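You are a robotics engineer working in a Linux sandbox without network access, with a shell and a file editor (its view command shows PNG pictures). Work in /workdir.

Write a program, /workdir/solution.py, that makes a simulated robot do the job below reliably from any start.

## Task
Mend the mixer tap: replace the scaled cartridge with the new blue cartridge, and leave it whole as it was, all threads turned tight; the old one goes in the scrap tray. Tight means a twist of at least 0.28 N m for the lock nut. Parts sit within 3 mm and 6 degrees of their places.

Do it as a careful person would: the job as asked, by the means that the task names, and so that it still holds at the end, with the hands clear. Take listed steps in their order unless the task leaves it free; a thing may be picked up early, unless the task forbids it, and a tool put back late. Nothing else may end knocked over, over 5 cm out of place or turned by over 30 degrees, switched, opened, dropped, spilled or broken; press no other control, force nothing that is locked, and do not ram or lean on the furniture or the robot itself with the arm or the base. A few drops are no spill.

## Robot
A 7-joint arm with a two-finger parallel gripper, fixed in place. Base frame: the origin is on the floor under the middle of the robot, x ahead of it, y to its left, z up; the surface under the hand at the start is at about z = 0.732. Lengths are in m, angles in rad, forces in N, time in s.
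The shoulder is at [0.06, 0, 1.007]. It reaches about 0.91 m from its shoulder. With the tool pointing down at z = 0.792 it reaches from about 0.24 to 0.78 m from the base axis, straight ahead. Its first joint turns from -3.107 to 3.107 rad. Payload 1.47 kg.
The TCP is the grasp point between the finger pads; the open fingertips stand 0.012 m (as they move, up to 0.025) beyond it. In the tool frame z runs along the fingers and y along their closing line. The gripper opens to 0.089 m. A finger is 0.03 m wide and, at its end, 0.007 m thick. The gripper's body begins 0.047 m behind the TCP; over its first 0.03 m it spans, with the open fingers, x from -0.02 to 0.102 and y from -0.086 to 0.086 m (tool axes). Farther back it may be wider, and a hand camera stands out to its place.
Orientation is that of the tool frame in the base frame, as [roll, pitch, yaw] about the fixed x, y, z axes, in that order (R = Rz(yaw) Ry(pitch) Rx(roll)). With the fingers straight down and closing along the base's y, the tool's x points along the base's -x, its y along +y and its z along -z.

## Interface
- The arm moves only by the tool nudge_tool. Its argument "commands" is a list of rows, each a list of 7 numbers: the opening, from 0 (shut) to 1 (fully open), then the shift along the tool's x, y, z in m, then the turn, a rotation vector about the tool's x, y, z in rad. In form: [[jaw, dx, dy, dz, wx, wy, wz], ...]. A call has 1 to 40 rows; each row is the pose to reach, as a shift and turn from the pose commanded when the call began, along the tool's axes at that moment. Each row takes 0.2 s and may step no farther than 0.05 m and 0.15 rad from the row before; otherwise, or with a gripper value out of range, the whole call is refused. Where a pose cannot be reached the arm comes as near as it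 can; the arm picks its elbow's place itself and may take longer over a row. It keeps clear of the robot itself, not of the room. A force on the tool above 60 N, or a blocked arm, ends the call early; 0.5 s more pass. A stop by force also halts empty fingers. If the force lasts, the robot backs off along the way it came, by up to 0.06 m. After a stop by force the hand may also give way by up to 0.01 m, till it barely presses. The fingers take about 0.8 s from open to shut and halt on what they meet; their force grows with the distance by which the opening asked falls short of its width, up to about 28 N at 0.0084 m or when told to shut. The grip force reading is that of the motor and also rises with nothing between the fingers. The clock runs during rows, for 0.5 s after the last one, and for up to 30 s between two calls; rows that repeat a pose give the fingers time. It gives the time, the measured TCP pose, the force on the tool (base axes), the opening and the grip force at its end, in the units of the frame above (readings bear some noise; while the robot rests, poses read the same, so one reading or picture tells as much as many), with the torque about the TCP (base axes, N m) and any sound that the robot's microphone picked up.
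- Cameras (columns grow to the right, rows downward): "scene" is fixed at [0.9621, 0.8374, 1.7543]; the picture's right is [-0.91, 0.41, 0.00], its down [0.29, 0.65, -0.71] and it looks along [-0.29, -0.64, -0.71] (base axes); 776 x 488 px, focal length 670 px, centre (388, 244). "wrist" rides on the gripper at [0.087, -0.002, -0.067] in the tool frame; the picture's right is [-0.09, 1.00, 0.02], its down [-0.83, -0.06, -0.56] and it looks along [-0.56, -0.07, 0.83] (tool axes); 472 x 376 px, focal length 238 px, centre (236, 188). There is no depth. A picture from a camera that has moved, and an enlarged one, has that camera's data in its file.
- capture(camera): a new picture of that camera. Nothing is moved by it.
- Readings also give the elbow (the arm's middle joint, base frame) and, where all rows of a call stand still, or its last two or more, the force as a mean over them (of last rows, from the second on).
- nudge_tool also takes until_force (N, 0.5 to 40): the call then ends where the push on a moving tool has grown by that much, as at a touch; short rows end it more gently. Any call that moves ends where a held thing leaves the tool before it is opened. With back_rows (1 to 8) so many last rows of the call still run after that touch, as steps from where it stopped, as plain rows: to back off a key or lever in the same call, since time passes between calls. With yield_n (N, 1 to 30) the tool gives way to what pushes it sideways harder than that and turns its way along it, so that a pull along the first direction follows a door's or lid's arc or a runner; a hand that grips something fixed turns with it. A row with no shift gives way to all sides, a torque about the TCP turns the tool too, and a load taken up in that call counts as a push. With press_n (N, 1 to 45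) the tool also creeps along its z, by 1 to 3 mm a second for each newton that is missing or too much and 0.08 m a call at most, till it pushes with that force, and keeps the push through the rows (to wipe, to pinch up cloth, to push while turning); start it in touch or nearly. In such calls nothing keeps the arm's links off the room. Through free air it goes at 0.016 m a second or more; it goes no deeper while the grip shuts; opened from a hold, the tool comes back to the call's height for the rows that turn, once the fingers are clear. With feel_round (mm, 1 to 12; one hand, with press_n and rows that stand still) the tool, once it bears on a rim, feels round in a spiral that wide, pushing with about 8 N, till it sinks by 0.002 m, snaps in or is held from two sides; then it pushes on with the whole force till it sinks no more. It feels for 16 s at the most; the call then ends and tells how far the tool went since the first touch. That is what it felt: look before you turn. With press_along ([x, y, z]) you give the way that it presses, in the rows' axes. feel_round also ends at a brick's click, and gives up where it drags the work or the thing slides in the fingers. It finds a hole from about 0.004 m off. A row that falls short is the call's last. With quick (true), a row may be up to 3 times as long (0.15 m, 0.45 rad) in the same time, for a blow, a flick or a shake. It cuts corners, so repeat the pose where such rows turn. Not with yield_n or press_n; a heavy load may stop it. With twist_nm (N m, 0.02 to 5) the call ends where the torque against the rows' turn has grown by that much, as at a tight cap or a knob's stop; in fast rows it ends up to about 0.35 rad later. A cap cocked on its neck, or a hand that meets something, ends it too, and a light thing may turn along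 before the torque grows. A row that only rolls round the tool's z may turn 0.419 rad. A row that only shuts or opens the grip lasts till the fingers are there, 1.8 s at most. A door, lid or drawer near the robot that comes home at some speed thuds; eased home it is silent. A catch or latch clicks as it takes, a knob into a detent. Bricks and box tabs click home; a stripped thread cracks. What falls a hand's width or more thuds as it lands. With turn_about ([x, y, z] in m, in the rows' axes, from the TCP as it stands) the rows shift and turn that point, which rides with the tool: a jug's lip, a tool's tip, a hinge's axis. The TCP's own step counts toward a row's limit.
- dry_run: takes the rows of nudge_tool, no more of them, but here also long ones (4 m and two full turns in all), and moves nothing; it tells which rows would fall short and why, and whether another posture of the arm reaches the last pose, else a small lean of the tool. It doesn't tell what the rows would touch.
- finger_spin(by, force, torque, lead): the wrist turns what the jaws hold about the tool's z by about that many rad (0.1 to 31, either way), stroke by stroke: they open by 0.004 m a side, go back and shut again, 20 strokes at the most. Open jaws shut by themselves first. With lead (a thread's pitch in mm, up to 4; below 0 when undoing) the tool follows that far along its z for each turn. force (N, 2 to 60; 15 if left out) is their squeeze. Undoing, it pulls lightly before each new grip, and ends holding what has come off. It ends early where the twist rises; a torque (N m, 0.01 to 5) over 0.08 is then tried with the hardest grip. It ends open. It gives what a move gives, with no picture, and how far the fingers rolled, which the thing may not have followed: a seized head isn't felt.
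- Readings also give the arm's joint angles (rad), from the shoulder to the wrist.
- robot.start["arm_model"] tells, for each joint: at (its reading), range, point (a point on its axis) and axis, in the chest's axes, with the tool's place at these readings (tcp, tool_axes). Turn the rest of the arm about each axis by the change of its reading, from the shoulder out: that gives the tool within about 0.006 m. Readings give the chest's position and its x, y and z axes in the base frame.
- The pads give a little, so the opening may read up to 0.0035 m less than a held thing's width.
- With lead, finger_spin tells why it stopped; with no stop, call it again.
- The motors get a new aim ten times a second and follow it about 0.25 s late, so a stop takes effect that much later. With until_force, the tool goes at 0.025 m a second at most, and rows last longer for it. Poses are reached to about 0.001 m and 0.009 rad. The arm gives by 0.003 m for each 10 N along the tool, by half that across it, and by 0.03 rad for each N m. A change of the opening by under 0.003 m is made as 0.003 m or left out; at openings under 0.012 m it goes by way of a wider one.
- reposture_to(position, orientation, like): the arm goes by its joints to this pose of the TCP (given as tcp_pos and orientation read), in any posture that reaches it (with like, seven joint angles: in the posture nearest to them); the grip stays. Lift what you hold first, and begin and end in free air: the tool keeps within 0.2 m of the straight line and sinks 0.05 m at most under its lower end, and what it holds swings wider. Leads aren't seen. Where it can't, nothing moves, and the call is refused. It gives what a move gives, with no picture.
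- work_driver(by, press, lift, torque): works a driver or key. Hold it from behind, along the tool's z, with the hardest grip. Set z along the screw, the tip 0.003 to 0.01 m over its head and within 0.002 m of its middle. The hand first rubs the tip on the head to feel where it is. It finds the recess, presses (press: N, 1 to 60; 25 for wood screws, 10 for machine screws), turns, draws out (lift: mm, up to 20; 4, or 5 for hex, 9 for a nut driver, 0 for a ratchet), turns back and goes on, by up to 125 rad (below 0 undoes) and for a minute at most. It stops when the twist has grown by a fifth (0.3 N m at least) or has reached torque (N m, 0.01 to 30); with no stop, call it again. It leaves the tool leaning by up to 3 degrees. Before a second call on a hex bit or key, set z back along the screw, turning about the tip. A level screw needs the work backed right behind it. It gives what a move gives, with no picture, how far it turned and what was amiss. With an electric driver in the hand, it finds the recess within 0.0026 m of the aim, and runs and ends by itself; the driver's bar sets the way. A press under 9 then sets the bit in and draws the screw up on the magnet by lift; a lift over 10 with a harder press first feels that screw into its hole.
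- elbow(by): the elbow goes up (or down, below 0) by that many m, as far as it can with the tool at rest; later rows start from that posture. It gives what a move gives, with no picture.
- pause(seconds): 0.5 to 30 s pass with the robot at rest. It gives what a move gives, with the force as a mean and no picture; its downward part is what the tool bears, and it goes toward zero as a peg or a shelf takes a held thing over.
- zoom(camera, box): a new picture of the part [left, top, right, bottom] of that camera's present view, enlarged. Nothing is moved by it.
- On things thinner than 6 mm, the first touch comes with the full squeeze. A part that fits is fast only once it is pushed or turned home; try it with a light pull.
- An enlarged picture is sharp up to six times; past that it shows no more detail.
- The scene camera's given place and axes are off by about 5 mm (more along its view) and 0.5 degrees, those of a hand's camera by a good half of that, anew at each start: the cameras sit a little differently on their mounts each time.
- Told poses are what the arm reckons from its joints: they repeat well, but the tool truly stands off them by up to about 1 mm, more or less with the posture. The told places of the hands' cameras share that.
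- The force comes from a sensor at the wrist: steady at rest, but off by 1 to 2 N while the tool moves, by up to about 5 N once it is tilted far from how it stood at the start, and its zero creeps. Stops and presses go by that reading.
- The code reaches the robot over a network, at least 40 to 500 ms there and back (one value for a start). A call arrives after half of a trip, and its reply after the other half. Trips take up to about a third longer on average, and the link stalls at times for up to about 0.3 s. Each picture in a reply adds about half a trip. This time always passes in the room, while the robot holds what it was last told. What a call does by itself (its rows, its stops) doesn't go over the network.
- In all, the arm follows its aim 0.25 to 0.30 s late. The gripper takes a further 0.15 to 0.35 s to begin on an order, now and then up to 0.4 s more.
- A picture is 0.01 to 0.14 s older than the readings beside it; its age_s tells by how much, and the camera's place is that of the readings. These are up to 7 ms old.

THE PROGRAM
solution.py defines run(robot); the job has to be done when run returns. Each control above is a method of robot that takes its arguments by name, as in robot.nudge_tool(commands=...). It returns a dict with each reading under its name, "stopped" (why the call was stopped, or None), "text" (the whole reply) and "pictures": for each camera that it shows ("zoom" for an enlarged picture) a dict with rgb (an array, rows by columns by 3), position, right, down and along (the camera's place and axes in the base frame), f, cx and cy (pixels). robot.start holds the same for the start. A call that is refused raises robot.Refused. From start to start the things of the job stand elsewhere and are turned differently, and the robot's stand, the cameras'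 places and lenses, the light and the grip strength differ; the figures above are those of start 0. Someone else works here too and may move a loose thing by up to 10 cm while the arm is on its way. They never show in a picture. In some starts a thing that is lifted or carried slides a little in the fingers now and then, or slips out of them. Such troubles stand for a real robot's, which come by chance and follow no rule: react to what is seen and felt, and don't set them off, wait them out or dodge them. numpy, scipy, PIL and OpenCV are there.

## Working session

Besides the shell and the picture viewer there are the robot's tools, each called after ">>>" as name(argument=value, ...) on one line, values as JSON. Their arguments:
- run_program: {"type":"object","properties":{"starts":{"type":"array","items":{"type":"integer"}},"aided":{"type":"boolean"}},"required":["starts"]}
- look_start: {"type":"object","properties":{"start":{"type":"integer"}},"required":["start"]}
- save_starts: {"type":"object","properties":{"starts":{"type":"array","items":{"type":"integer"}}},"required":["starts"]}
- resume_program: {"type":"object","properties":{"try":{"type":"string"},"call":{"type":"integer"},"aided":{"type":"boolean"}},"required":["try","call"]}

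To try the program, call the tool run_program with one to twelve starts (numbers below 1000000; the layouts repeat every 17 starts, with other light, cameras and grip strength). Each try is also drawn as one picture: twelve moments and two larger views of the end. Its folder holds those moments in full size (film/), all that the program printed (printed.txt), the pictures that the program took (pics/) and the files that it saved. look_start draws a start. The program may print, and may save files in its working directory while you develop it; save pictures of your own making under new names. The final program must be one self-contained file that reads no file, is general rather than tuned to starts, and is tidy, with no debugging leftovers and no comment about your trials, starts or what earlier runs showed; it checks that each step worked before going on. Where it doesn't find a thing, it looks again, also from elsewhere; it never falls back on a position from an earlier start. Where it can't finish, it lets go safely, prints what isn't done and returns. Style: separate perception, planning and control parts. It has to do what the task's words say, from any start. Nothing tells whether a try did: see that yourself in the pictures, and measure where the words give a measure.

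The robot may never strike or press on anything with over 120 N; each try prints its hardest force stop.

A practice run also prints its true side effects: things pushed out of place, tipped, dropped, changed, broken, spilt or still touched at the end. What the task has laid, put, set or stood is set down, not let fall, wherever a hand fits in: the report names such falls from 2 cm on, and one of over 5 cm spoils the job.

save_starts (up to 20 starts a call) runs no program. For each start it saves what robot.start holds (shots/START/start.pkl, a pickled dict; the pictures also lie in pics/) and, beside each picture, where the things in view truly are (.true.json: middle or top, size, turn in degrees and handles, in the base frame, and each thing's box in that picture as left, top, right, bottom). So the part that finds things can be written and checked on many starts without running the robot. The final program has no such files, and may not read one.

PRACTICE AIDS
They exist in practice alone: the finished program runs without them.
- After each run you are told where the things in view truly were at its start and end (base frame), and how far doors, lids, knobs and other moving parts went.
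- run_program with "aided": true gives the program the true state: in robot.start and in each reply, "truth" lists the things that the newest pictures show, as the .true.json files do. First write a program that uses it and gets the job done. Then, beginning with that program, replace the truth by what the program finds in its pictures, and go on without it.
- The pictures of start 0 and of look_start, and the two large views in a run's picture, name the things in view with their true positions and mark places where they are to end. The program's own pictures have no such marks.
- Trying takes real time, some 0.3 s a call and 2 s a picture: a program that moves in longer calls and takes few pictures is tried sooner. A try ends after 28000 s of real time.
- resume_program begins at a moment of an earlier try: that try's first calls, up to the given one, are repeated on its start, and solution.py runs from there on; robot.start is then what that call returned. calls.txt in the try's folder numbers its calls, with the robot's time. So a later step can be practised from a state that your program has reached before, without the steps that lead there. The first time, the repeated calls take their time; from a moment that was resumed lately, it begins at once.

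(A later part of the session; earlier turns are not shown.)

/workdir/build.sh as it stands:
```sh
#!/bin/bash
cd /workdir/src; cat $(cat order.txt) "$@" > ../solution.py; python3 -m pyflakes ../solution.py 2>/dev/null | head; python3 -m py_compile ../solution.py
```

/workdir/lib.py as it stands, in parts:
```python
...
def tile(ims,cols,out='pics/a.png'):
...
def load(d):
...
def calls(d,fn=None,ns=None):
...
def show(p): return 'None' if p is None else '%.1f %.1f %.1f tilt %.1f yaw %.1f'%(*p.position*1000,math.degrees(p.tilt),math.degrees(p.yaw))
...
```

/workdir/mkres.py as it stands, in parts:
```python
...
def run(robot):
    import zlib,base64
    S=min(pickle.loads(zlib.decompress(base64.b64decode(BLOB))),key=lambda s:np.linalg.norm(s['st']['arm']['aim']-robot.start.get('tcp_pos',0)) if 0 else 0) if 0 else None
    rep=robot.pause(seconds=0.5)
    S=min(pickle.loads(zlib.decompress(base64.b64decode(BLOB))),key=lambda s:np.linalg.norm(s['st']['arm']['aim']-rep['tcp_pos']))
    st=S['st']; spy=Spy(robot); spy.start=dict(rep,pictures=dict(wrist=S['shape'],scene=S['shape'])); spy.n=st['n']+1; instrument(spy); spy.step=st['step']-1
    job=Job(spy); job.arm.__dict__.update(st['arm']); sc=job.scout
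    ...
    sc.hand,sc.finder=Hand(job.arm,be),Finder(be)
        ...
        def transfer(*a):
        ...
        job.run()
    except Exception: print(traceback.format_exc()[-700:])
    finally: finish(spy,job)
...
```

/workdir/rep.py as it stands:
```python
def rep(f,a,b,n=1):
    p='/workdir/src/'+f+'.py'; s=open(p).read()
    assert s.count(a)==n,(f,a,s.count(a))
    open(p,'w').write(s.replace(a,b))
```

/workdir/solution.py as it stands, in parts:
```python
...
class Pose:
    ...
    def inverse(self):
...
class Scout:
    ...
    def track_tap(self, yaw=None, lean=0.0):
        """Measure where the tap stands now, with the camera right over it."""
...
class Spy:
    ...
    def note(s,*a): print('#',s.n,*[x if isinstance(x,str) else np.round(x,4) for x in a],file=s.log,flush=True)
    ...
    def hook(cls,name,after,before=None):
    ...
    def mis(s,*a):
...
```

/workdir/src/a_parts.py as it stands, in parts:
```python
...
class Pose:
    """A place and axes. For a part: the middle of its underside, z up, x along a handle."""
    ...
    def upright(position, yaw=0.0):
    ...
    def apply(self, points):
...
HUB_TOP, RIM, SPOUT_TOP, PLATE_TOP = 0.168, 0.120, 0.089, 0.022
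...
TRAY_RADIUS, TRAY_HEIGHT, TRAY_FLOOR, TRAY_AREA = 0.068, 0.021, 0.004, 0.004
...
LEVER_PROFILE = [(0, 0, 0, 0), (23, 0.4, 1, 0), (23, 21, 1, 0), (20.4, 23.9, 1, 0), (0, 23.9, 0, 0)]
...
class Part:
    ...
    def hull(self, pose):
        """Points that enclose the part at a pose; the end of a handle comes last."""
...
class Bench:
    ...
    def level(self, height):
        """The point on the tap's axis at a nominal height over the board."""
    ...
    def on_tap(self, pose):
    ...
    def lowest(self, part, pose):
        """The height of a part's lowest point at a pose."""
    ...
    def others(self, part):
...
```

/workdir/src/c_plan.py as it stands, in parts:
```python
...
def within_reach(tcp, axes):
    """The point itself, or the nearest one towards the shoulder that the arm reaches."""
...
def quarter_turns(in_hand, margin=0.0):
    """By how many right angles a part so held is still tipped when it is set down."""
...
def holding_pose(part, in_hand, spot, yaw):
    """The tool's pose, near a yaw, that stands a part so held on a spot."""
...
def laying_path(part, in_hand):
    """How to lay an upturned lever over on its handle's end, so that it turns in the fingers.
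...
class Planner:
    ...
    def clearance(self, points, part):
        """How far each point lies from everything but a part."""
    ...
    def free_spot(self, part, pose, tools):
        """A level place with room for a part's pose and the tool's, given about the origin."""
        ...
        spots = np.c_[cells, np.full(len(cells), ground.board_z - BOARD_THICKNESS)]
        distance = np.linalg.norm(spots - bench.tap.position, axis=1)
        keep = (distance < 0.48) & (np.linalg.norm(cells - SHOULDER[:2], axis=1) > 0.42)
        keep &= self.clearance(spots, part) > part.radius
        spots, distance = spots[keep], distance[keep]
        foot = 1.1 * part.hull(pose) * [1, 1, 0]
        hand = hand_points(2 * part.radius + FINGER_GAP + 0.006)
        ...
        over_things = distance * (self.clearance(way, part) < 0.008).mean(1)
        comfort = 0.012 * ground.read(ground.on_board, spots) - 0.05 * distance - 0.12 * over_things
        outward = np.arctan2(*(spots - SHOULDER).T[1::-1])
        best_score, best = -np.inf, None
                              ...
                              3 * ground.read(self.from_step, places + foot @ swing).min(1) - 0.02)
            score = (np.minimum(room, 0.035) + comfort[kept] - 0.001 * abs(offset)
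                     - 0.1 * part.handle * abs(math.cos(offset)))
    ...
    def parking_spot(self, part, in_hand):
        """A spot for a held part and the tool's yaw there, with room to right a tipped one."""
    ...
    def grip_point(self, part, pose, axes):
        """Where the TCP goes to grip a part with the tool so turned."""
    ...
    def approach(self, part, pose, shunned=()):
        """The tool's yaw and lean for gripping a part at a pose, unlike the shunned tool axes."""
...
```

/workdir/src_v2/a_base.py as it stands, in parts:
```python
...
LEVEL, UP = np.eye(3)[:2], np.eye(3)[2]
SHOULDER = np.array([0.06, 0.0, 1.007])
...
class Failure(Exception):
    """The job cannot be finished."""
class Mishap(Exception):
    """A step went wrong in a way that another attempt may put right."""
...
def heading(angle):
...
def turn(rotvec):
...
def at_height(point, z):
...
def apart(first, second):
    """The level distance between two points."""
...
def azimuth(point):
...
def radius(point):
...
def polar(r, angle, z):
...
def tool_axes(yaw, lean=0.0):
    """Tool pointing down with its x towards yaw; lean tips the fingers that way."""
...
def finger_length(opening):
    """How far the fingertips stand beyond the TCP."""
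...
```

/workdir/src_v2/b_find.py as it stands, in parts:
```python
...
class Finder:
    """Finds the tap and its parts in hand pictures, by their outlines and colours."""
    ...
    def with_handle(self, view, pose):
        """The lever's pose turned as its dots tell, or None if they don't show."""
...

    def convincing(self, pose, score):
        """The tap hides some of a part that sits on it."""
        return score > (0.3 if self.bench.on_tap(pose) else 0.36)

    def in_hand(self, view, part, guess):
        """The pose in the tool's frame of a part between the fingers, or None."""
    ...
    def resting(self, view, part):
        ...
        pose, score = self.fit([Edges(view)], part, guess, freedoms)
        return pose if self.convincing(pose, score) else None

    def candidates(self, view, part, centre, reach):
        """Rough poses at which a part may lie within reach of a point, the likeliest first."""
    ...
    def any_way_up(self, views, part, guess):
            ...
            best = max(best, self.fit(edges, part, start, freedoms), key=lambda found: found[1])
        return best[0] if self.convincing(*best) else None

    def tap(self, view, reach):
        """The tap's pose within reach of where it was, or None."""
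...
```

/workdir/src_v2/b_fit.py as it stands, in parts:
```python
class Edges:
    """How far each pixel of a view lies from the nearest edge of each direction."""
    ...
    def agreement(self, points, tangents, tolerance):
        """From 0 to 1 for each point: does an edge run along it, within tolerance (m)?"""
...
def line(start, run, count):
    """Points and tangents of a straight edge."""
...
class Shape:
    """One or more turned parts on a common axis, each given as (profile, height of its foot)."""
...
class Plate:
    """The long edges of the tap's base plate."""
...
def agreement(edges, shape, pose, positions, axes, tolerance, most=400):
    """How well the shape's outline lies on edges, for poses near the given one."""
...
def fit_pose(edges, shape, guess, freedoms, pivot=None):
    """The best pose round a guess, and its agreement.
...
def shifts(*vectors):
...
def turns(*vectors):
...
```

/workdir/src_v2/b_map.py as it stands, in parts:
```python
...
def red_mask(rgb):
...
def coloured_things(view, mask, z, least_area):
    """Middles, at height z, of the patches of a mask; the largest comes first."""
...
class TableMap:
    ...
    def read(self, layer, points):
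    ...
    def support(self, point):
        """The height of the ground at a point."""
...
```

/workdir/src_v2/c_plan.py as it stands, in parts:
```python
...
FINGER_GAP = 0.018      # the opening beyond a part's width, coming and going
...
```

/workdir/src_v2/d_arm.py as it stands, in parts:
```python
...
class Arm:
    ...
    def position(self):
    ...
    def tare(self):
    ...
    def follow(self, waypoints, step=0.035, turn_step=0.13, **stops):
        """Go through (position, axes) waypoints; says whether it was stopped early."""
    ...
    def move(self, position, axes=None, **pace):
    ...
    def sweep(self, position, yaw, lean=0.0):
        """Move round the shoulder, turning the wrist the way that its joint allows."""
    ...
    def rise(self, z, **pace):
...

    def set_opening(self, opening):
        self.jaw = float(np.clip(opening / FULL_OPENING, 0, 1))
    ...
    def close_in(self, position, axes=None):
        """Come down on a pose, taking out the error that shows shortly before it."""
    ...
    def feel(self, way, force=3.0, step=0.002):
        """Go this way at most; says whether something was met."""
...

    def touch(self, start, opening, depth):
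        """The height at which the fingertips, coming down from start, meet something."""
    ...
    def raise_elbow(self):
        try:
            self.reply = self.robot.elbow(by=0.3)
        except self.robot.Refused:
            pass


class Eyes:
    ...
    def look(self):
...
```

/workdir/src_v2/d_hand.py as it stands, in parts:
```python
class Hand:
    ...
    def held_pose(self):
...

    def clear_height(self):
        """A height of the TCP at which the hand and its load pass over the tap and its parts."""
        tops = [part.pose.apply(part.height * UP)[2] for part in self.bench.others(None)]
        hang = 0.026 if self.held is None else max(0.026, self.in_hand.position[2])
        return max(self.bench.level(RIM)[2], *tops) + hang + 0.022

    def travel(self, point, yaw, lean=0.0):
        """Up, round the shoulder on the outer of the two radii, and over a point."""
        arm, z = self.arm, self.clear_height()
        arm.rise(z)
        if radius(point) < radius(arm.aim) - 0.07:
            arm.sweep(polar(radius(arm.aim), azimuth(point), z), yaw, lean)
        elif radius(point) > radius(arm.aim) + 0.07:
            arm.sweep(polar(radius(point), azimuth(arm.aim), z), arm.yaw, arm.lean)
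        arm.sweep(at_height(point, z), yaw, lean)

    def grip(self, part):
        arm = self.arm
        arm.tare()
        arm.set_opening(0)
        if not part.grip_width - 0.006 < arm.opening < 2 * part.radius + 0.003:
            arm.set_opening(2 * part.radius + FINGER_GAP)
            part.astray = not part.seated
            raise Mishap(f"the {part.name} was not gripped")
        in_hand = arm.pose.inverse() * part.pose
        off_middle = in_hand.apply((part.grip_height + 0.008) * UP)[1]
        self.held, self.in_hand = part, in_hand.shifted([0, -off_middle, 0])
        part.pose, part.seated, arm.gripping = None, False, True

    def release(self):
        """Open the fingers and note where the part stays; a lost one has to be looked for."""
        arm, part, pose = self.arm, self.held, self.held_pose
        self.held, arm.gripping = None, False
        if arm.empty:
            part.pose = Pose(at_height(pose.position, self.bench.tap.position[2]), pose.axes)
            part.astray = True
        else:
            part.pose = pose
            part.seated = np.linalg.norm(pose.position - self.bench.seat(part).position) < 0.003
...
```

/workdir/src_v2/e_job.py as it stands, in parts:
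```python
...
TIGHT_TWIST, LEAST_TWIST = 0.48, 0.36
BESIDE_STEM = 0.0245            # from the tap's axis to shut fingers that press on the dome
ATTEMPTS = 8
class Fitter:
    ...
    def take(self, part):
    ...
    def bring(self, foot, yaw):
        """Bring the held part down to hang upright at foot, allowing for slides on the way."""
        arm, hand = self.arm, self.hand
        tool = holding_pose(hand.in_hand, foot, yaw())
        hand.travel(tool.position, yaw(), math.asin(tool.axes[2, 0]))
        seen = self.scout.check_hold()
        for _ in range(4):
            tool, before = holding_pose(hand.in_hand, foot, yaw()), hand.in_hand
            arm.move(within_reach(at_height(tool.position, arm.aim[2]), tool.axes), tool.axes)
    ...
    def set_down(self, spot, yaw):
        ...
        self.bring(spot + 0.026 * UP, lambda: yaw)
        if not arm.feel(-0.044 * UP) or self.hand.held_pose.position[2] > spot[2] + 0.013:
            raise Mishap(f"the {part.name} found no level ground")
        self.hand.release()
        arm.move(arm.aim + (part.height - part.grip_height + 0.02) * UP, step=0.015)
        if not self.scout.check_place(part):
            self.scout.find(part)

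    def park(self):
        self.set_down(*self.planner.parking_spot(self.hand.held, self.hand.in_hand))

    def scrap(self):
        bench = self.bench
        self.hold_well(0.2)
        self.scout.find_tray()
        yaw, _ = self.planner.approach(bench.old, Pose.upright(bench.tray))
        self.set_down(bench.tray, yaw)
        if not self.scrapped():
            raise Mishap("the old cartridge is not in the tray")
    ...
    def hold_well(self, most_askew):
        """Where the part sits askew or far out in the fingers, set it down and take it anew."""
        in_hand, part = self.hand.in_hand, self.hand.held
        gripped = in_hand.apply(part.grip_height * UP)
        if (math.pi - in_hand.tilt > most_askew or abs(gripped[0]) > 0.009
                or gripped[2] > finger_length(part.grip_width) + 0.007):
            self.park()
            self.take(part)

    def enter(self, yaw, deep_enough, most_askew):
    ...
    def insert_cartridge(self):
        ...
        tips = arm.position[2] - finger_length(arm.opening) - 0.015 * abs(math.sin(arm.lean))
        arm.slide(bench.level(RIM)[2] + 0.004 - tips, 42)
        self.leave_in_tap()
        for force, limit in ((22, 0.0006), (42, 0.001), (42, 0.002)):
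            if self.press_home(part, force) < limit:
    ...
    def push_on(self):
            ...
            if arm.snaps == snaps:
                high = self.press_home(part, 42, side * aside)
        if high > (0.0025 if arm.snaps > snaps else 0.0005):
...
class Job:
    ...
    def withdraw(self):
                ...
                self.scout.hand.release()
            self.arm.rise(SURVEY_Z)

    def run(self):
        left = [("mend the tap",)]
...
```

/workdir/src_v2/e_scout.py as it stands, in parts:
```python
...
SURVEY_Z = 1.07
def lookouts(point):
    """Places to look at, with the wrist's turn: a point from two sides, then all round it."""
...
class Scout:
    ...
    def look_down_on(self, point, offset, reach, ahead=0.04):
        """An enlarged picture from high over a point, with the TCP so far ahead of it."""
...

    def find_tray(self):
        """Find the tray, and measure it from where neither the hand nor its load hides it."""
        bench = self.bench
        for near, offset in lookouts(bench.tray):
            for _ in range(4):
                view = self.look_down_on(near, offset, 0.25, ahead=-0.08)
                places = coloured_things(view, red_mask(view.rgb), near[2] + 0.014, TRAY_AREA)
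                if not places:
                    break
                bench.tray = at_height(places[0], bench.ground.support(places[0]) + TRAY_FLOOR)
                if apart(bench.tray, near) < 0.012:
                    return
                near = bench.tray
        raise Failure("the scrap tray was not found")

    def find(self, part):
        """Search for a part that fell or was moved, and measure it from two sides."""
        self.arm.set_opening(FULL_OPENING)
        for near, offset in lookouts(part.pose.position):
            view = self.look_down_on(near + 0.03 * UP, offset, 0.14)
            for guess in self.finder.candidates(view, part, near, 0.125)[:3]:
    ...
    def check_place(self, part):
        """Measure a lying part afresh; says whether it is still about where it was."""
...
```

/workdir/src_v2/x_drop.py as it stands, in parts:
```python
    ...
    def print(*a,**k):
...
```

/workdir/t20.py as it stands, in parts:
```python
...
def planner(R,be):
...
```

```bash
cd /workdir && cat > ed1.py <<'E'
from rep import rep
rep('c_plan','''        distance = np.linalg.norm(spots - bench.tap.position, axis=1)
        keep = (distance < 0.48) & (np.linalg.norm(cells - SHOULDER[:2], axis=1) > 0.42)
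        keep &= self.clearance(spots, part) > part.radius
        spots, distance = spots[keep], distance[keep]
''','''        distance, out = (np.linalg.norm(cells - point[:2], axis=1) for point in (bench.tap.position, SHOULDER))
        keep = (distance < 0.55) & (out > 0.42) & (self.clearance(spots, part) > part.radius)
        spots, distance, out = spots[keep], distance[keep], out[keep]
''')
rep('c_plan','''        comfort = 0.012 * ground.read(ground.on_board, spots) - 0.05 * distance - 0.12 * over_things
''','''        comfort = (0.012 * ground.read(ground.on_board, spots) - 0.06 * distance - 0.1 * over_things
                   - 0.08 * np.maximum(out - 0.62, 0))
''')
rep('c_plan','np.minimum(room, 0.035)','np.minimum(room, 0.028)')
rep('d_hand','''        tops = [part.pose.apply(part.height * UP)[2] for part in self.bench.others(None)]
        hang = 0.026 if self.held is None else max(0.026, self.in_hand.position[2])
        return max(self.bench.level(RIM)[2], *tops) + hang + 0.022
''','''        tops = [part.hull(part.pose)[:, 2].max() for part in self.bench.others(None)]
        hangs = [-self.held.hull(Pose(np.zeros(3), tool_axes(0, lean)) * self.in_hand)[:, 2].min()
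                 for lean in (np.linspace(self.arm.lean, lean, 5) if self.held else ())]
        return max(self.bench.level(RIM)[2], *tops) + max([0.026, *hangs]) + 0.022
''')
rep('d_hand','def clear_height(self):','def clear_height(self, lean=0.0):')
rep('d_hand','''        arm, z = self.arm, self.clear_height()
        arm.rise(z)
        if radius(point) < radius(arm.aim) - 0.07:
            arm.sweep(polar(radius(arm.aim), azimuth(point), z), yaw, lean)
        elif radius(point) > radius(arm.aim) + 0.07:
            arm.sweep(polar(radius(point), azimuth(arm.aim), z), arm.yaw, arm.lean)
        arm.sweep(at_height(point, z), yaw, lean)
''','''        arm, z, easy = self.arm, self.clear_height(lean), np.clip(lean, -EASY_LEAN, EASY_LEAN)
        arm.rise(z)
        arm.straighten()
        if radius(point) < radius(arm.aim) - 0.07:
            arm.sweep(polar(radius(arm.aim), azimuth(point), z), yaw, easy)
        elif radius(point) > radius(arm.aim) + 0.07:
            arm.sweep(polar(radius(point), azimuth(arm.aim), z), arm.yaw, arm.lean)
        arm.sweep(at_height(point, z), yaw, easy)
        if lean != easy:
            arm.sweep(at_height(point, z), yaw, lean)
            arm.raise_elbow()
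''')
rep('d_arm','''    def set_opening(self, opening):''','''    def straighten(self):
        """Take a strong lean out of the hand before it swings round."""
        if abs(self.lean) > EASY_LEAN + 0.05:
            self.sweep(self.aim, self.yaw, math.copysign(EASY_LEAN, self.lean))
            self.raise_elbow()

    def set_opening(self, opening):''')
rep('d_arm','''        try:
            self.reply = self.robot.elbow(by=0.3)
        except self.robot.Refused:
            pass
''','''        with suppress(self.robot.Refused):
            self.reply = self.robot.elbow(by=0.3)
''')
rep('e_scout','''        self.arm.rise(SURVEY_Z)
        self.arm.sweep(polar(np.clip(''','''        self.arm.rise(SURVEY_Z)
        self.arm.straighten()
        self.arm.sweep(polar(np.clip(''')
rep('e_scout','''    def find_tray(self):
        """Find the tray, and measure it from where neither the hand nor its load hides it."""
        bench = self.bench
        for near, offset in lookouts(bench.tray):
            for _ in range(4):
                view = self.look_down_on(near, offset, 0.25, ahead=-0.08)
                places = coloured_things(view, red_mask(view.rgb), near[2] + 0.014, TRAY_AREA)
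                if not places:
                    break
                bench.tray = at_height(places[0], bench.ground.support(places[0]) + TRAY_FLOOR)
                if apart(bench.tray, near) < 0.012:
                    return
                near = bench.tray
        raise Failure("the scrap tray was not found")
''','''    def find_tray(self):
        """Search for the tray, and measure it from right above."""
        for near, offset in lookouts(self.bench.tray):
            for _ in range(4):
                place = self.finder.tray(self.look_down_on(near, offset, 0.25, ahead=-0.08))
                if place is None:
                    break
                if apart(place, near) < 0.012:
                    self.bench.tray = place
                    return
                near = place
        raise Failure("the scrap tray was not found")

    def check_tray(self, yaw):
        """Make sure of the tray on the way to it, from where the hand's load doesn't hide it."""
        self.hand.travel(self.bench.tray - 0.04 * heading(yaw), yaw)
        place = self.finder.tray(self.eyes.look())
        if place is None or apart(place, self.bench.tray) > 0.008:
            self.find_tray()
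''')
rep('b_find','''    def tap(self, view, reach):''','''    def tray(self, view):
        """The middle of the tray's floor, or None."""
        places = coloured_things(view, red_mask(view.rgb), self.bench.tray[2] + 0.014, TRAY_AREA)
        return at_height(places[0], self.bench.ground.support(places[0]) + TRAY_FLOOR) if places else None

    def tap(self, view, reach):''')
rep('b_find','''        return pose if self.convincing(pose, score) else None

    def candidates''','''        return pose if score > 0.26 else None

    def candidates''')
rep('b_find','''    def convincing(self, pose, score):
        """The tap hides some of a part that sits on it."""
        return score > (0.3 if self.bench.on_tap(pose) else 0.36)

''','')
rep('b_find','''        return best[0] if self.convincing(*best) else None
''','''        partly_hidden = apart(middle, self.bench.tap.position) < 0.12
        return best[0] if best[1] > (0.3 if partly_hidden else 0.36) else None
''')
rep('e_job','''        arm = self.arm
        if part.astray:
            self.scout.find(part)
        yaw, lean = self.planner.approach(part, part.pose, self.shunned)
        axes = tool_axes(yaw, lean)

        def goal():
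            if not self.scout.check_place(part):
                raise Mishap(f"the {part.name} is not where it was")
            return self.planner.grip_point(part, part.pose, axes)

        self.shunned.append(yaw)
        self.hand.travel(self.planner.grip_point(part, part.pose, axes), yaw, lean)
        arm.set_opening(part.grip_width + FINGER_GAP)
        arm.close_in(goal() + (part.height - part.grip_height + 0.012) * UP, axes)
        arm.tare()
        arm.feel(goal() - arm.position, force=4, step=0.004)
        if np.linalg.norm(goal() - arm.position) > 0.0045:
            raise Mishap(f"the fingers did not get round the {part.name}")
        self.shunned.pop()
''','''        arm, just_found = self.arm, part.astray
        if part.astray:
            self.scout.find(part)
        yaw, lean = self.planner.approach(part, part.pose, self.shunned)
        axes = tool_axes(yaw, lean)

        def goal():
            if not self.scout.check_place(part) and not just_found:
                raise Mishap(f"the {part.name} is not where it was")
            return self.planner.grip_point(part, part.pose, axes)

        self.hand.travel(self.planner.grip_point(part, part.pose, axes), yaw, lean)
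        arm.set_opening((part.grip_width if part.pose.tilt < 0.2 else 2 * part.radius) + FINGER_GAP)
        if not arm.descend(at_height(goal(), part.hull(part.pose)[:, 2].max() + 0.036), axes):
            arm.tare()
            arm.feel(goal() - arm.position, force=4, step=0.004)
        if np.linalg.norm(goal() - arm.position) > 0.0045:
            self.shunned.append(axes)
            raise Mishap(f"the fingers did not get round the {part.name}")
''')
rep('d_hand','''        part.pose, part.seated, arm.gripping = None, False, True''','''        part.pose, part.seated, part.astray, arm.gripping = None, False, False, True''')
rep('d_arm','''    def touch(self, start, opening, depth):''','''    def descend(self, position, axes):
        """Come down on a pose from above, where the way may not be free; says whether it wasn't."""
        self.move(within_reach(at_height(position, self.aim[2]), axes), axes)
        return self.feel(position - self.aim, force=6, step=0.005)

    def touch(self, start, opening, depth):''')
rep('e_job','''        tool = holding_pose(hand.in_hand, foot, yaw())
''','''        tool = holding_pose(hand.held, hand.in_hand, foot, yaw())
''')
rep('e_job','''holding_pose(hand.in_hand, foot, yaw()), hand.in_hand''','''holding_pose(hand.held, hand.in_hand, foot, yaw()), hand.in_hand''')
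rep('e_job','''to hang upright at foot''','''to hang level at foot''')
rep('e_job','''        if not arm.feel(-0.044 * UP) or self.hand.held_pose.position[2] > spot[2] + 0.013:
            raise Mishap(f"the {part.name} found no level ground")
        self.hand.release()
        arm.move(arm.aim + (part.height - part.grip_height + 0.02) * UP, step=0.015)
        if not self.scout.check_place(part):
            self.scout.find(part)

    def park(self):
        self.set_down(*self.planner.parking_spot(self.hand.held, self.hand.in_hand))

    def scrap(self):
        bench = self.bench
        self.hold_well(0.2)
        self.scout.find_tray()
        yaw, _ = self.planner.approach(bench.old, Pose.upright(bench.tray))
        self.set_down(bench.tray, yaw)
''','''        if not arm.feel(-0.044 * UP) or self.bench.lowest(part, self.hand.held_pose) > spot[2] + 0.013:
            raise Mishap(f"the {part.name} found no level ground")
        self.let_go()

    def lay_over(self):
        """Turn an upturned lever the right way up, with its handle's end on the ground."""
        arm, hand = self.arm, self.hand
        pose, tools = laying_path(hand.held, hand.in_hand)
        spot, yaw = self.planner.free_spot(hand.held, pose, tools[::3])
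        first, *rest = (Pose.upright(spot, yaw) * tool for tool in tools)
        hand.travel(first.position, yaw, math.asin(first.axes[2, 0]))
        arm.descend(first.position + 0.02 * UP, first.axes)
        arm.feel(-0.035 * UP, force=2.5)
        arm.follow([(tool.position, tool.axes) for tool in rest], step=0.004, until_force=18)
        self.let_go()

    def let_go(self):
        """Leave the held part on the ground, and see where it stays."""
        part = self.hand.held
        self.hand.release()
        self.arm.rise(part.hull(part.pose)[:, 2].max() + 0.044, step=0.015)
        if not self.scout.check_place(part):
            self.scout.find(part)

    def park(self):
        part, in_hand = self.hand.held, self.hand.in_hand
        if part.handle and quarter_turns(in_hand) % 2:
            self.lay_over()
        else:
            self.set_down(*self.planner.parking_spot(part, in_hand))

    def scrap(self):
        bench = self.bench
        self.hold_well(0.2)
        self.scout.check_tray(self.planner.approach(bench.old, Pose.upright(bench.tray))[0])
        self.set_down(bench.tray, self.planner.approach(bench.old, Pose.upright(bench.tray))[0])
''')
rep('e_job','''        in_hand, part = self.hand.in_hand, self.hand.held
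        gripped = in_hand.apply(part.grip_height * UP)
        if (math.pi - in_hand.tilt > most_askew or abs(gripped[0]) > 0.009
                or gripped[2] > finger_length(part.grip_width) + 0.007):
            self.park()
            self.take(part)
''','''        part = self.hand.held
        for _ in range(5):
            gripped = self.hand.in_hand.apply(part.grip_height * UP)
            if (math.pi - self.hand.in_hand.tilt < most_askew and abs(gripped[0]) < 0.009
                    and gripped[2] < finger_length(part.grip_width) + 0.007):
                return
            self.park()
            self.take(part)
        raise Mishap(f"the {part.name} could not be taken the right way up")
''')
rep('e_job','''BESIDE_STEM =''','''HARD_PUSH = 46                  # N
BESIDE_STEM =''')
rep('e_job','tips, 42)','tips, HARD_PUSH)')
rep('e_job','(42, 0.001), (42, 0.002)','(HARD_PUSH, 0.001), (HARD_PUSH, 0.002)')
rep('e_job','part, 42, side','part, HARD_PUSH, side')
E
python3 ed1.py; python3 t20.py
cat > t21.py <<'E'
from lib import *
ims=[]
pose=Pose(*pickle.load(open('/tmp/lev.pkl','rb'))) if isinstance(pickle.load(open('/tmp/lev.pkl','rb')),(tuple,list)) else None
print(show(pose))
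for n,be,a,r in calls('037_start316','look'): ims.append(a[0].rgb)
tile(ims,3)
E
python3 t21.py
```

```text
0 [-121  -43] r0.66 o-90 [-27 118] r0.48 o-22 [146  70] r0.53 o90 0/0 0/0 90/0 -30/0 -90/0 1.9s 0.8s
200 [141  84] r0.63 o90 [-95  45] r0.61 o-90 [-316   56] r0.62 o0 0/0 -15/0 0/0 105/0 90/0 1.6s 0.8s
202 [-119  -26] r0.60 o-90 [  21 -112] r0.66 o0 [-87 -96] r0.66 o0 0/0 0/0 0/0 0/0 -90/0 2.2s 0.8s
205 [128  50] r0.61 o90 [-139  -59] r0.68 o0 [259  79] r0.65 o45 0/0 0/5 30/0 0/0 90/0 1.6s 0.8s
208 [-104  -74] r0.64 o-90 [-111   46] r0.52 o112 [128  62] r0.58 o90 0/0 0/0 90/0 105/0 -90/0 1.4s 0.8s
211 [136  78] r0.61 o90 [-136  -62] r0.68 o0 [-42  89] r0.54 o-22 0/0 0/0 -30/0 0/0 90/0 1.7s 0.7s
300 [-110  -90] r0.66 o90 [  80 -123] r0.66 o0 [229  30] r0.53 o0 0/0 0/0 0/0 0/0 90/0 2.5s 0.7s
301 [-108  -69] r0.67 o-90 [-116   38] r0.56 o112 [168  54] r0.61 o90 0/0 0/0 90/0 120/0 -90/0 1.3s 0.7s
302 [134  88] r0.62 o90 [-94  55] r0.60 o-90 [203  56] r0.68 o0 0/0 0/0 0/0 -90/0 90/0 1.5s 0.7s
303 [-123  -57] r0.68 o-90 [159 -84] r0.67 o45 [198  38] r0.56 o-22 0/0 0/0 -30/0 15/0 -90/0 1.9s 0.7s
304 [-109  -51] r0.62 o-90 [  24 -111] r0.66 o0 [129 -88] r0.64 o45 0/0 0/0 0/0 0/0 -90/0 2.2s 0.7s
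305 [-100  -51] r0.68 o-90 [-108   50] r0.58 o112 [205  67] r0.65 o112 0/0 0/10 15/0 105/0 -90/0 1.5s 0.7s
306 [-121  -46] r0.66 o-90 [282  20] r0.61 o-22 [-16 112] r0.48 o-22 0/0 0/0 -30/0 -15/0 -90/0 1.7s 0.7s
307 [-95 -56] r0.68 o-90 [244  79] r0.64 o0 [131  66] r0.60 o90 0/0 0/5 90/0 0/0 -90/0 1.5s 0.8s
309 [149  86] r0.54 o90 [ -35 -126] r0.66 o0 [  73 -115] r0.68 o-22 0/0 0/0 0/0 0/0 90/0 2.5s 0.7s
310 [-99 -67] r0.64 o-90 [-100   62] r0.51 o-112 [-229 -111] r0.68 o-22 0/0 0/0 -15/0 90/0 -90/0 1.5s 0.7s
311 [120 107] r0.62 o90 [-293   31] r0.60 o45 [226 242] r0.58 o22 0/0 0/0 15/0 30/0 90/0 1.6s 0.7s
535.0 592.0 759.8 tilt 178.5 yaw 116.0
```

View /workdir/pics/a.png

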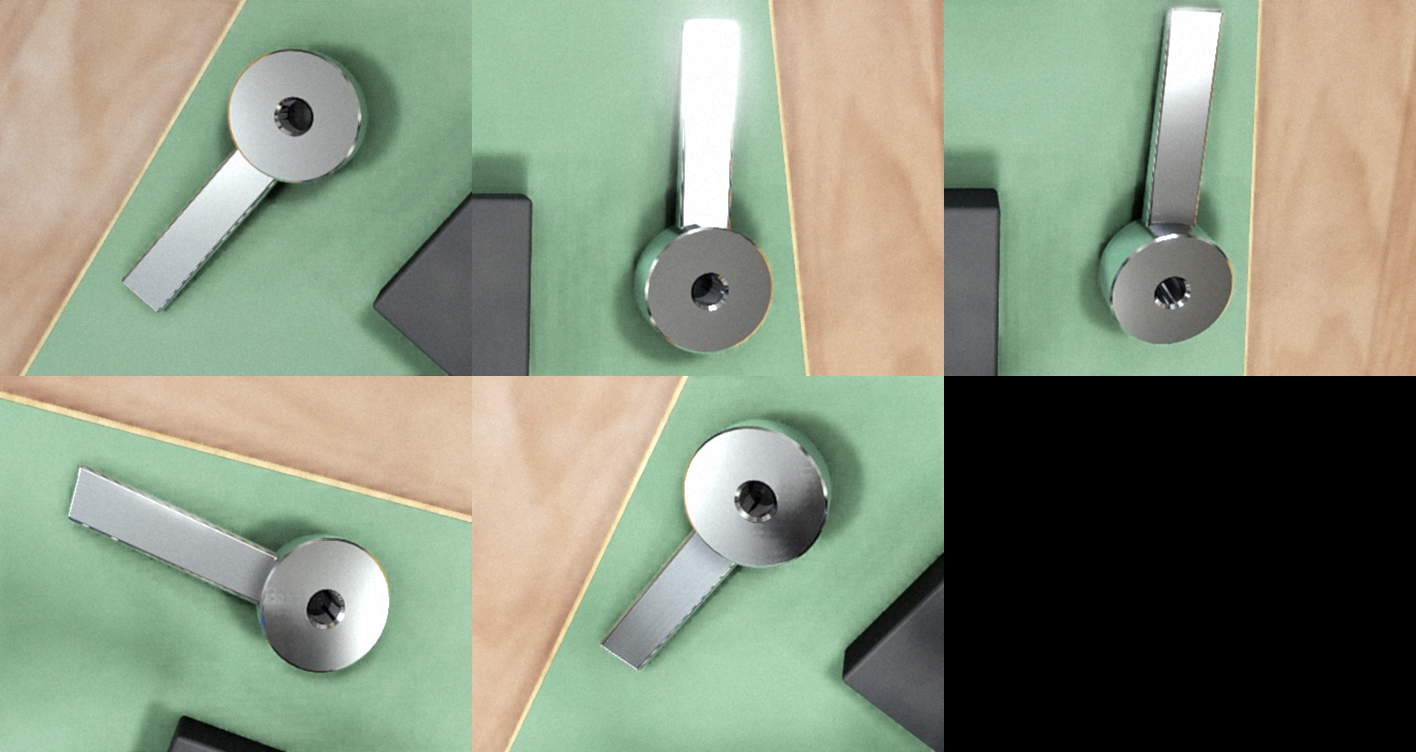

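```bash
cd /workdir && cat > t21.py <<'E'
from lib import *
pose=Pose(*pickle.load(open('/tmp/lev.pkl','rb')))
C=list(calls('037_start316','look')); E=[Edges(a[0]) for n,be,a,r in C]; s=C[0][1].scale
class H:
    def __init__(q,w,h0,h1):
        sides=[line(s*np.array([.026,y*w,h0]),s*np.array([.066,0,h1-h0]),30) for y in(-1,1)]
        q.e=[np.vstack(c) for c in zip(*sides)]
    def outline(q,e): return q.e
res=[]
A=pose.axes@turn(np.radians(np.arange(0,360,.5))[:,None]*UP)
for w in np.arange(.008,.0105,.0003):
  for h0 in np.arange(.012,.027,.002):
    for dh in(-.002,0,.002,.004):
        sc=agreement(E,H(w,h0,h0+dh),pose,np.tile(pose.position,(len(A),1)),A,4e-4); res.append((sc.max(),w*1e3,h0*1e3,dh*1e3,sc.argmax()/2,np.sort(sc)[-80]))
print(np.array(sorted(res)[::-1][:8]))
for r1,r2,h in((6.5,5.2,1.3),(6.8,5.2,1.5),(6.5,5.4,1.3),(6.8,5.5,1.5),(7,5.5,1.5),(7,5.2,1.8),(7.2,5.4,1.8)):
    sh=Shape([([(0,16,0,0),(r2,16,0,0),(r2,h,1,0),(r1,0,1,0)]+LEVER_PROFILE[1:],0)],s)
    p,sc=fit_pose(E,sh,pose,shifts(*.001*np.eye(3))+turns(*.02*LEVEL)); print(r1,r2,h,show(p),round(sc,3))
E
python3 t21.py
```

```text
[[  0.523    8.6     14.       4.     359.       0.0236]
 [  0.5056   8.6     12.       4.     358.5      0.0226]
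 [  0.4999   8.3     12.       4.     358.5      0.0226]
 [  0.4958   8.3     16.       2.     359.       0.0233]
 [  0.495    8.6     14.       2.     359.       0.0235]
 [  0.4935   8.3     14.       4.     359.       0.0234]
 [  0.4925   8.      20.       4.     359.5      0.0248]
 [  0.4897   8.9     14.       4.     359.5      0.0233]]
6.5 5.2 1.3 535.0 592.0 759.8 tilt 178.5 yaw 116.0 0.432
6.8 5.2 1.5 535.0 591.9 759.9 tilt 178.5 yaw 116.0 0.427
6.5 5.4 1.3 535.0 592.0 759.8 tilt 178.5 yaw 116.0 0.438
6.8 5.5 1.5 535.0 591.9 759.9 tilt 178.4 yaw 116.0 0.436
7 5.5 1.5 535.0 592.0 759.9 tilt 178.5 yaw 116.0 0.427
7 5.2 1.8 535.0 592.0 759.9 tilt 178.5 yaw 116.0 0.418
7.2 5.4 1.8 535.0 592.0 759.9 tilt 178.5 yaw 116.0 0.415
```

```bash
cd /workdir && cat > ed1.py <<'E'
from rep import rep
rep('a_parts','''LEVER_PROFILE = [(0, 0, 0, 0), (23, 0.4, 1, 0), (23, 21, 1, 0), (20.4, 23.9, 1, 0), (0, 23.9, 0, 0)]
''','''LEVER_PROFILE = [(0, 16, 0, 0), (5.4, 16, 0, 0), (5.4, 1.3, 1, 0), (6.6, 0, 1, 0), (23, 0.4, 1, 0),
                 (23, 21, 1, 0), (20.4, 23.9, 1, 0), (0, 23.9, 0, 0)]
''')
rep('a_parts','''

@dataclass(eq=False)''','''
# Pairs of straight edges (m): start and run of the line between them, and half their distance.
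PLATE_EDGES = (-0.055, 0, PLATE_TOP), (0.11, 0, 0), 0.0625
HANDLE_EDGES = (0.026, 0, 0.014), (0.03, 0, 0.0018), 0.0086


@dataclass(eq=False)''')
rep('b_fit','''class Plate:
    """The long edges of the tap's base plate."""

    def __init__(self, scale):
        sides = [line(scale * np.array([-0.055, y, PLATE_TOP]), [0.11 * scale, 0, 0], 50)
                 for y in (-0.0625, 0.0625)]
        self.edges = [np.vstack(column) for column in zip(*sides)]
''','''class Strip:
    """Two straight edges side by side."""

    def __init__(self, start, run, half_width, scale):
        sides = [line(np.add(start, [0, y, 0]), run, 50) for y in (-half_width, half_width)]
        self.edges = [scale * np.vstack(column) for column in zip(*sides)]
''')
rep('b_find','Plate(bench.scale)','Strip(*PLATE_EDGES, bench.scale)')
rep('b_find','def with_handle(','def turned_by_dots(')
rep('e_job','finder.with_handle(','finder.turned_by_dots(')
rep('b_find','''    def fit(self, edges''','''    def turned_by_handle(self, edges, pose):
        """An upturned lever's pose turned as its handle's edges tell, or None."""
        axes = pose.axes @ turn(np.radians(np.arange(360))[:, None] * UP)
        scores = agreement(edges, Strip(*HANDLE_EDGES, self.bench.scale), pose, pose.position[None], axes, 8e-4)
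        return Pose(pose.position, axes[scores.argmax()]) if scores.max() > 0.35 else None

    def fit(self, edges''')
rep('b_find','''        if part is bench.lever:
            turned = (self.with_handle(seen.view, pose) for seen in edges)
''','''        if part is bench.lever and pose.tilt < UPTURNED:
            turned = (self.turned_by_dots(seen.view, pose) for seen in edges)
''')
rep('b_find','''        return best[0] if best[1] > (0.3 if partly_hidden else 0.36) else None
''','''        pose, score = best
        if score < (0.3 if partly_hidden else 0.36):
            return None
        return self.turned_by_handle(edges, pose) if part.handle and pose.tilt > UPTURNED else pose
''')
rep('b_dots','''# Perception
# ----------------------------------------------------------------------------

''','''# Perception
# ----------------------------------------------------------------------------

UPTURNED = 1.1      # the tilt from which on the lever's dots need not show

''')
E
python3 ed1.py; cat > t22.py <<'E'
from lib import *
import time
for d in ('036_start312','036_start313','036_start314','036_start316','036_start317'):
    print(d,[ (s['n'],s['step']) for s in load(d)['states']])
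    for n,be,a,r in list(calls(d,'candidates')):
        if a[1] is not be.lever: continue
        t=time.time(); c=Finder(be).candidates(*a); print(' ',n,[show(p) for p in c[:2]],'%.1f'%(time.time()-t))
        if c and c[0].tilt>1: break
E
python3 t22.py; grep -h DROP runs/036_start31[2467]/log.txt
```

```text
036_start312 [(39, 0), (65, 0), (95, 0)]
  69 ['177.7 600.0 741.0 tilt 6.5 yaw 146.3', '291.1 559.4 760.1 tilt 84.0 yaw -40.7'] 4.5
  99 ['202.7 587.0 762.8 tilt 171.4 yaw 5.7', '230.2 555.1 776.1 tilt 98.5 yaw -38.0'] 4.3
036_start313 [(41, 0), (66, 0)]
  70 ['125.6 579.9 806.3 tilt 72.0 yaw -20.0', '95.2 584.2 764.5 tilt 71.8 yaw -20.1'] 4.6
036_start314 [(48, 0), (76, 0), (107, 0)]
  80 ['657.2 320.3 744.8 tilt 3.8 yaw -28.2', '699.4 312.9 791.0 tilt 90.2 yaw -26.7'] 4.5
  111 ['545.0 374.5 755.4 tilt 88.6 yaw -25.1', '522.2 411.2 766.9 tilt 92.4 yaw -44.7'] 4.4
036_start316 [(39, 0), (63, 0), (92, 0)]
  67 ['616.6 452.8 736.5 tilt 7.9 yaw 151.0', '496.7 352.7 790.3 tilt 85.0 yaw 45.0'] 4.6
  96 ['456.6 563.1 760.2 tilt 94.8 yaw 29.4', '407.9 558.4 776.9 tilt 88.9 yaw -61.2'] 4.6
036_start317 [(40, 0), (63, 0)]
  67 ['548.9 256.3 759.2 tilt 88.6 yaw -0.6', '607.4 255.8 743.6 tilt 88.4 yaw 0.4'] 4.4
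# 62 DROP lever [181.  77.  31.] -> [215.  81.  12.] tilt 0
# 92 DROP lever [181.  77. 111.] -> [119.  68.  24.] tilt 163
# 73 DROP lever [-120.  -60.   32.] -> [-158.  -76.   13.] tilt 0
# 104 DROP lever [-120.  -60.   67.] -> [-55. -38.  50.] tilt 125
# 60 DROP lever [-66. -54. 176.] -> [ -67. -110.   12.] tilt 0
# 89 DROP lever [102.  36. 176.] -> [  91. -116.   11.] tilt 179
# 60 DROP lever [256.  18. 170.] -> [263. 176.   1.] tilt 179
```

```bash
cd /workdir && cat > ed1.py <<'E'
from rep import rep
rep('b_find','''    tilts = [(0.0, 1), (0.5, 6), (math.pi / 2, 16)]
''','''    tilts = [(0.0, 1), (0.5, 6), (math.pi - 1.0 if part.handle else math.pi / 2, 16)]
''')
E
python3 ed1.py; cat > t22.py <<'E'
from lib import *
import time,sys
T={'036_start312':(92,[119,68,24]),'036_start314':(104,[-55,-38,50]),'036_start316':(89,[91,-116,11]),'036_start317':(60,[263,176,1])}
d=sys.argv[1]
for n,be,a,r in list(calls(d,'candidates')):
    if a[1] is not be.lever or n<T[d][0]: continue
    tr=be.tap.apply(np.array(T[d][1])/1000)
    c=Finder(be).candidates(*a); print(d,n,'off %.0f'%(1000*apart(tr,a[2])),['%.0f/t%.0f'%(1000*apart(p.position,tr),math.degrees(p.tilt)) for p in c[:4]])
E
for d in 312 314 316 317; do python3 t22.py 036_start$d > /tmp/o$d & done; wait; cat /tmp/o31[2467]; nproc
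```

```text
036_start312 99 off 63 ['35/t171', '82/t107', '76/t106', '194/t122']
036_start312 101 off 63 ['35/t160', '72/t113', '198/t109', '163/t117']
036_start312 103 off 202 []
036_start312 105 off 233 ['329/t100', '297/t105', '188/t102', '253/t122']
036_start312 107 off 215 ['346/t121', '325/t114', '338/t115', '312/t115']
036_start312 109 off 158 ['279/t116', '276/t122', '211/t111', '246/t113']
036_start312 111 off 108 ['36/t163', '175/t118', '155/t33', '234/t115']
036_start312 117 off 140 ['106/t99', '146/t117', '14/t122']
036_start314 111 off 69 ['28/t124', '46/t107']
036_start314 113 off 69 ['204/t123', '30/t125', '156/t122', '162/t119']
036_start314 115 off 219 []
036_start314 117 off 156 ['59/t102']
036_start314 119 off 101 ['185/t118', '159/t111', '209/t123', '29/t125']
036_start314 121 off 140 ['216/t113', '203/t114', '188/t114', '171/t114']
036_start314 123 off 208 ['252/t114', '295/t120', '313/t122']
036_start314 125 off 239 ['224/t90']
036_start316 96 off 153 ['275/t114', '266/t113', '154/t125']
036_start316 98 off 153 ['102/t117', '115/t113', '179/t167']
036_start316 100 off 103 ['30/t177', '33/t110', '79/t136']
036_start316 102 off 242 []
036_start316 104 off 317 ['423/t117', '401/t117', '391/t117', '392/t116']
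036_start316 106 off 307 ['417/t117', '411/t123', '437/t122', '389/t117']
036_start316 108 off 215 ['278/t118', '288/t118', '321/t119', '290/t117']
036_start316 110 off 67 ['28/t173', '164/t132']
036_start317 67 off 159 ['136/t121', '138/t116', '47/t141', '46/t121']
036_start317 69 off 159 ['34/t166', '109/t108', '143/t96']
036_start317 71 off 324 ['274/t107']
036_start317 73 off 252 ['142/t107', '278/t110', '251/t109', '299/t107']
036_start317 75 off 113 ['234/t115', '230/t116', '34/t179', '160/t117']
036_start317 77 off 59 ['127/t119', '106/t115', '209/t119', '198/t131']
036_start317 79 off 212 ['189/t120', '130/t32', '160/t120']
036_start317 85 off 309 ['263/t115', '251/t112', '290/t112']
2
```

```bash
cd /workdir && python3 - <<'E'
from lib import *
for d in ('036_start315','036_start318','036_start319'):
    print(d,[ (s['n'],s['step']) for s in load(d)['states']])
E
grep DROP runs/036_start31[589]/log.txt | cut -c1-120; python3 mkres.py 036_start316:@92:1 036_start312:@95:1 036_start314:@107:1 036_start317:@63:1; cat lg.py sl.sh
```

```text
036_start315 [(39, 0), (75, 1), (104, 1), (133, 1), (157, 1)]
036_start318 [(39, 0), (66, 0), (92, 0), (124, 1), (151, 1), (177, 1), (204, 1), (209, 1), (210, 1)]
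036_start319 [(40, 0), (67, 0), (93, 0), (125, 1), (156, 2), (218, 2), (269, 2), (287, 2), (305, 2), (315, 2), (325, 2), (330, 2)]
runs/036_start315/log.txt:# 101 DROP dome [-267. -105.   78.] -> [-269. -113.    0.] tilt 180
runs/036_start315/log.txt:# 130 DROP dome [-146. -137.  193.] -> [-154. -137.    9.] tilt 180
runs/036_start318/log.txt:# 63 DROP lever [-145.  -71.   68.] -> [-113.  -79.   12.] tilt 0
runs/036_start318/log.txt:# 89 DROP lever [-146.  -69.  180.] -> [-116.  -78.   12.] tilt 0
runs/036_start318/log.txt:# 148 DROP dome [-60.  20. 180.] -> [-130.   14.   10.] tilt 180
runs/036_start318/log.txt:# 174 DROP dome [-130.   12.  108.] -> [-130.   14.   10.] tilt 180
runs/036_start319/log.txt:# 64 DROP lever [192.  57. 106.] -> [224.  58.  13.] tilt 0
runs/036_start319/log.txt:# 90 DROP lever [189.  56.  66.] -> [222.  58.  13.] tilt 0
runs/036_start319/log.txt:# 215 DROP nut [  1.   1. 179.] -> [ -1.  -0. 126.] tilt 0
runs/036_start319/log.txt:# 266 DROP nut [ 84.  49. 178.] -> [71. 38. 35.] tilt 0
036_start316 call 92
036_start312 call 95
036_start314 call 107
036_start317 call 63
import sys,re
d,a,b=sys.argv[1],int(sys.argv[2]),int(sys.argv[3]); thr=float(sys.argv[4]) if len(sys.argv)>4 else 0
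for l in open(f'runs/{d}/log.txt'):
    n=int(l.split()[1] if l[0]=='#' else l.split()[0])
    if not a<=n<=b: continue
    if l[0]=='#':
        if not thr: print(l.strip())
        continue
    m=re.match(r'(\d+) (\w+) (\S+) t (\S+) p (.*) F (.*) T (.*) w (\S+) e (\S+) ?(.*)',l)
    if m[5]=='None': continue
    p,F,T=eval(m[5]),eval(m[6]),eval(m[7])
    if max(map(abs,F))<thr and 'heard' not in l and 'reach' not in m[10]: continue
    print(n,'<'.join(m[3].split('<')[:2]),*[f'{x*1000:.1f}' for x in p],'F',*[round(x) for x in F],'Tz',T[2],'w',round(float(m[8])*1000,1),m[10].replace('the force on the tool changed by as much as was asked','force')[:40] if 'mean force' not in m[10][:12] else '')
#!/bin/bash
# sl.sh RUN pattern
python3 lg.py $1 ${3:-0} ${4:-9999} | grep -E "$2" | awk '/^#/{print "\n"$0; next}{printf "%s %s %s F%s,%s,%s T%s | ", $1,substr($2,1,2),$5,$7,$8,$9,$11}'; echo
```

```bash
cd /workdir && cat > src/x_p.py <<'E'

def prelude(job,spy):
    f=job.fitter; part=next(p for p in f.bench.parts if p.astray)
    f.transfer(part,lambda:(f.hold_well(0.14),f.park()))
    job.scout.track_tap()
    raise KeyError
E
python3 - <<'E'
from rep import rep
rep('x_dev',"if t and t['n']==spy.n and name!='in_hand': ex=","if t and t['n']==spy.n: ex=")
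rep('x_dev',"    def mis(s,*a):","    hook(Planner,'free_spot',lambda s,r,b,part,pose,*a:spy.note('spot',part.name,(s.bench.tap.inverse().apply(r[0])*1000).round(),'r',radius(r[0]),np.degrees([r[1]-azimuth(r[0]),pose.tilt]).round()))\n    def mis(s,*a):")
E
sed -i 's/print(traceback.format_exc()\[-700:\])/print(traceback.format_exc()[-700:] if sys.exc_info()[1].args else "prelude over")/' mkres.py
python3 mkres.py 036_start316:@92 036_start312:@95 036_start314:@107 036_start317:@63 036_start315:@104 036_start318:@151 036_start319:@269; cat src/x_p.py >> solution.py
```

```text
036_start316 call 92
036_start312 call 95
036_start314 call 107
036_start317 call 63
036_start315 call 104
036_start318 call 151
036_start319 call 269
```

>>> resume_program(try="036_start316", call=92, aided=true)

```text
start 316: the program ran to its end; ended at 300 s after 34 calls; force stops 0; side effects: none; picture: runs/038_start316/film.png
truly, at the start (base frame, m): blue cartridge middle [0.342, 0.667, 0.778], turned 169.0 degrees; cover dome middle [0.456, 0.48, 0.863], turned -153.0 degrees; tap lever middle [0.44, 0.51, 0.888], turned -153.0 degrees; scrap tray top [0.542, 0.291, 0.741], turned -32.0 degrees; mixer tap leaflet middle [0.229, 0.354, 0.86], turned 124.0 degrees; mixer tap middle [0.442, 0.508, 0.795], turned -153.0 degrees; green work board middle [0.457, 0.509, 0.732], turned 126.0 degrees
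truly, at the end (base frame, m): blue cartridge middle [0.342, 0.667, 0.778], turned 169.0 degrees; cover dome middle [0.456, 0.48, 0.863], turned -153.0 degrees; tap lever middle [0.52, 0.622, 0.749], turned 26.0 degrees; scaled cartridge middle [0.456, 0.48, 0.851], turned -153.0 degrees; scrap tray top [0.542, 0.291, 0.741], turned -32.0 degrees; mixer tap middle [0.442, 0.508, 0.795], turned -153.0 degrees; green work board middle [0.457, 0.509, 0.732], turned 126.0 degrees; mixer tap leaflet middle [0.229, 0.354, 0.86], turned 124.0 degrees; scrap tray middle [0.542, 0.291, 0.748], turned -32.0 degrees
solution.py", line 1994, in w
    r=f(self,*a,**k); after(self,r,b,*a); return r
  File "solution.py", line 1512, in transfer
    self.take(part)
    ~~~~~~~~~^^^^^^
  File "solution.py", line 1549, in take
    self.reach_for(part)
    ~~~~~~~~~~~~~~^^^^^^
  File "solution.py", line 1580, in reach_for
    yaw, lean = self.planner.approach(part, part.pose, self.shunned)
                ~~~~~~~~~~~~~~~~~~~~~^^^^^^^^^^^^^^^^^^^^^^^^^^^^^^^
  File "solution.py", line 1994, in w
    r=f(self,*a,**k); after(self,r,b,*a); return r
  File "solution.py", line 992, in approach
    raise Failure(f"the place of the {part.name} is out of reach")
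<run_path>.Failure: the place of the lever is out of reach
```

```bash
cd /workdir && grep '^#' runs/038_start316/log.txt | cut -c1-170; wc -l solution.py
```

```text
# 93 STATE 0
# 97 candidates lever 269.5 498.0 782.1 tilt 114.5 yaw -100.6 ; 311.1 427.8 753.2 tilt 113.0 yaw -111.6 ; 283.3 482.8 788.1 tilt 113.5 yaw -114.1 sc 54 52 51 51 TRUE [0.5
# 101 any_way_up lever None sc 35 34 34 30 TRUE [0.52, 0.622, 0.749] tilt 179
# 105 any_way_up lever None sc 23 22 20 20 TRUE [0.52, 0.622, 0.749] tilt 179
# 109 any_way_up lever None sc 34 33 32 31 TRUE [0.52, 0.622, 0.749] tilt 179
# 111 candidates lever 442.8 540.0 810.7 tilt 117.4 yaw -112.0 ; 435.0 538.3 776.9 tilt 114.0 yaw -96.1 sc 56 48 38 28 TRUE [0.52, 0.622, 0.749] tilt 179
# 116 any_way_up lever None sc 33 32 31 30 TRUE [0.52, 0.622, 0.749] tilt 179
# 120 any_way_up lever None sc 27 27 25 25 TRUE [0.52, 0.622, 0.749] tilt 179
# 122 candidates lever 537.7 591.1 751.6 tilt 175.7 yaw -10.3 ; 535.8 641.8 772.1 tilt 110.2 yaw -79.9 ; 403.1 606.6 797.6 tilt 91.7 yaw -60.8 sc 50 42 41 39 TRUE [0.52, 
# 126 any_way_up lever 534.9 592.0 759.4 tilt 177.4 yaw 116.0 sc 40 39 39 39 TRUE [0.52, 0.622, 0.749] tilt 179
2066 solution.py
```

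```bash
cd /workdir && python3 - <<'E'
from lib import *
import glob,re
for d in sorted(glob.glob('runs/0[23]*')):
    try: L=[l.split() for l in open(d+'/log.txt') if l[0]=='#']
    except: continue
    last={}
    for i,w in enumerate(L):
        if w[2] in('resting','any_way_up'):
            nm=w[3]
            if 'None' in w:
                if w[2]=='resting' and nm in last: last[nm]=last[nm][:1]+[1]
                continue
            k=w.index('tilt'); p=np.array([float(x) for x in w[k-3:k]])/1000; v=(p,float(w[k+3]))
            if nm in last and last[nm][1]: o=last[nm][0]; print(d,w[1],nm,'r %.3f -> %.3f moved %.3f yaw %.0f -> %.0f'%(radius(o[0]),radius(p),apart(p,o[0]),o[1],v[1]))
            last[nm]=[v,0]
        if w[2]=='in_hand': last.pop(w[3],None)
E
```

```text
runs/031_start208 415 lever r 0.661 -> 0.665 moved 0.088 yaw -52 -> -49
runs/032_start302 302 nut r 0.616 -> 0.620 moved 0.040 yaw -163 -> -14
runs/032_start306 415 lever r 0.676 -> 0.674 moved 0.046 yaw -116 -> -117
runs/036_start319 295 nut r 0.644 -> 0.645 moved 0.001 yaw 17 -> -13
runs/036_start319 338 nut r 0.644 -> 0.654 moved 0.010 yaw -13 -> 16
```

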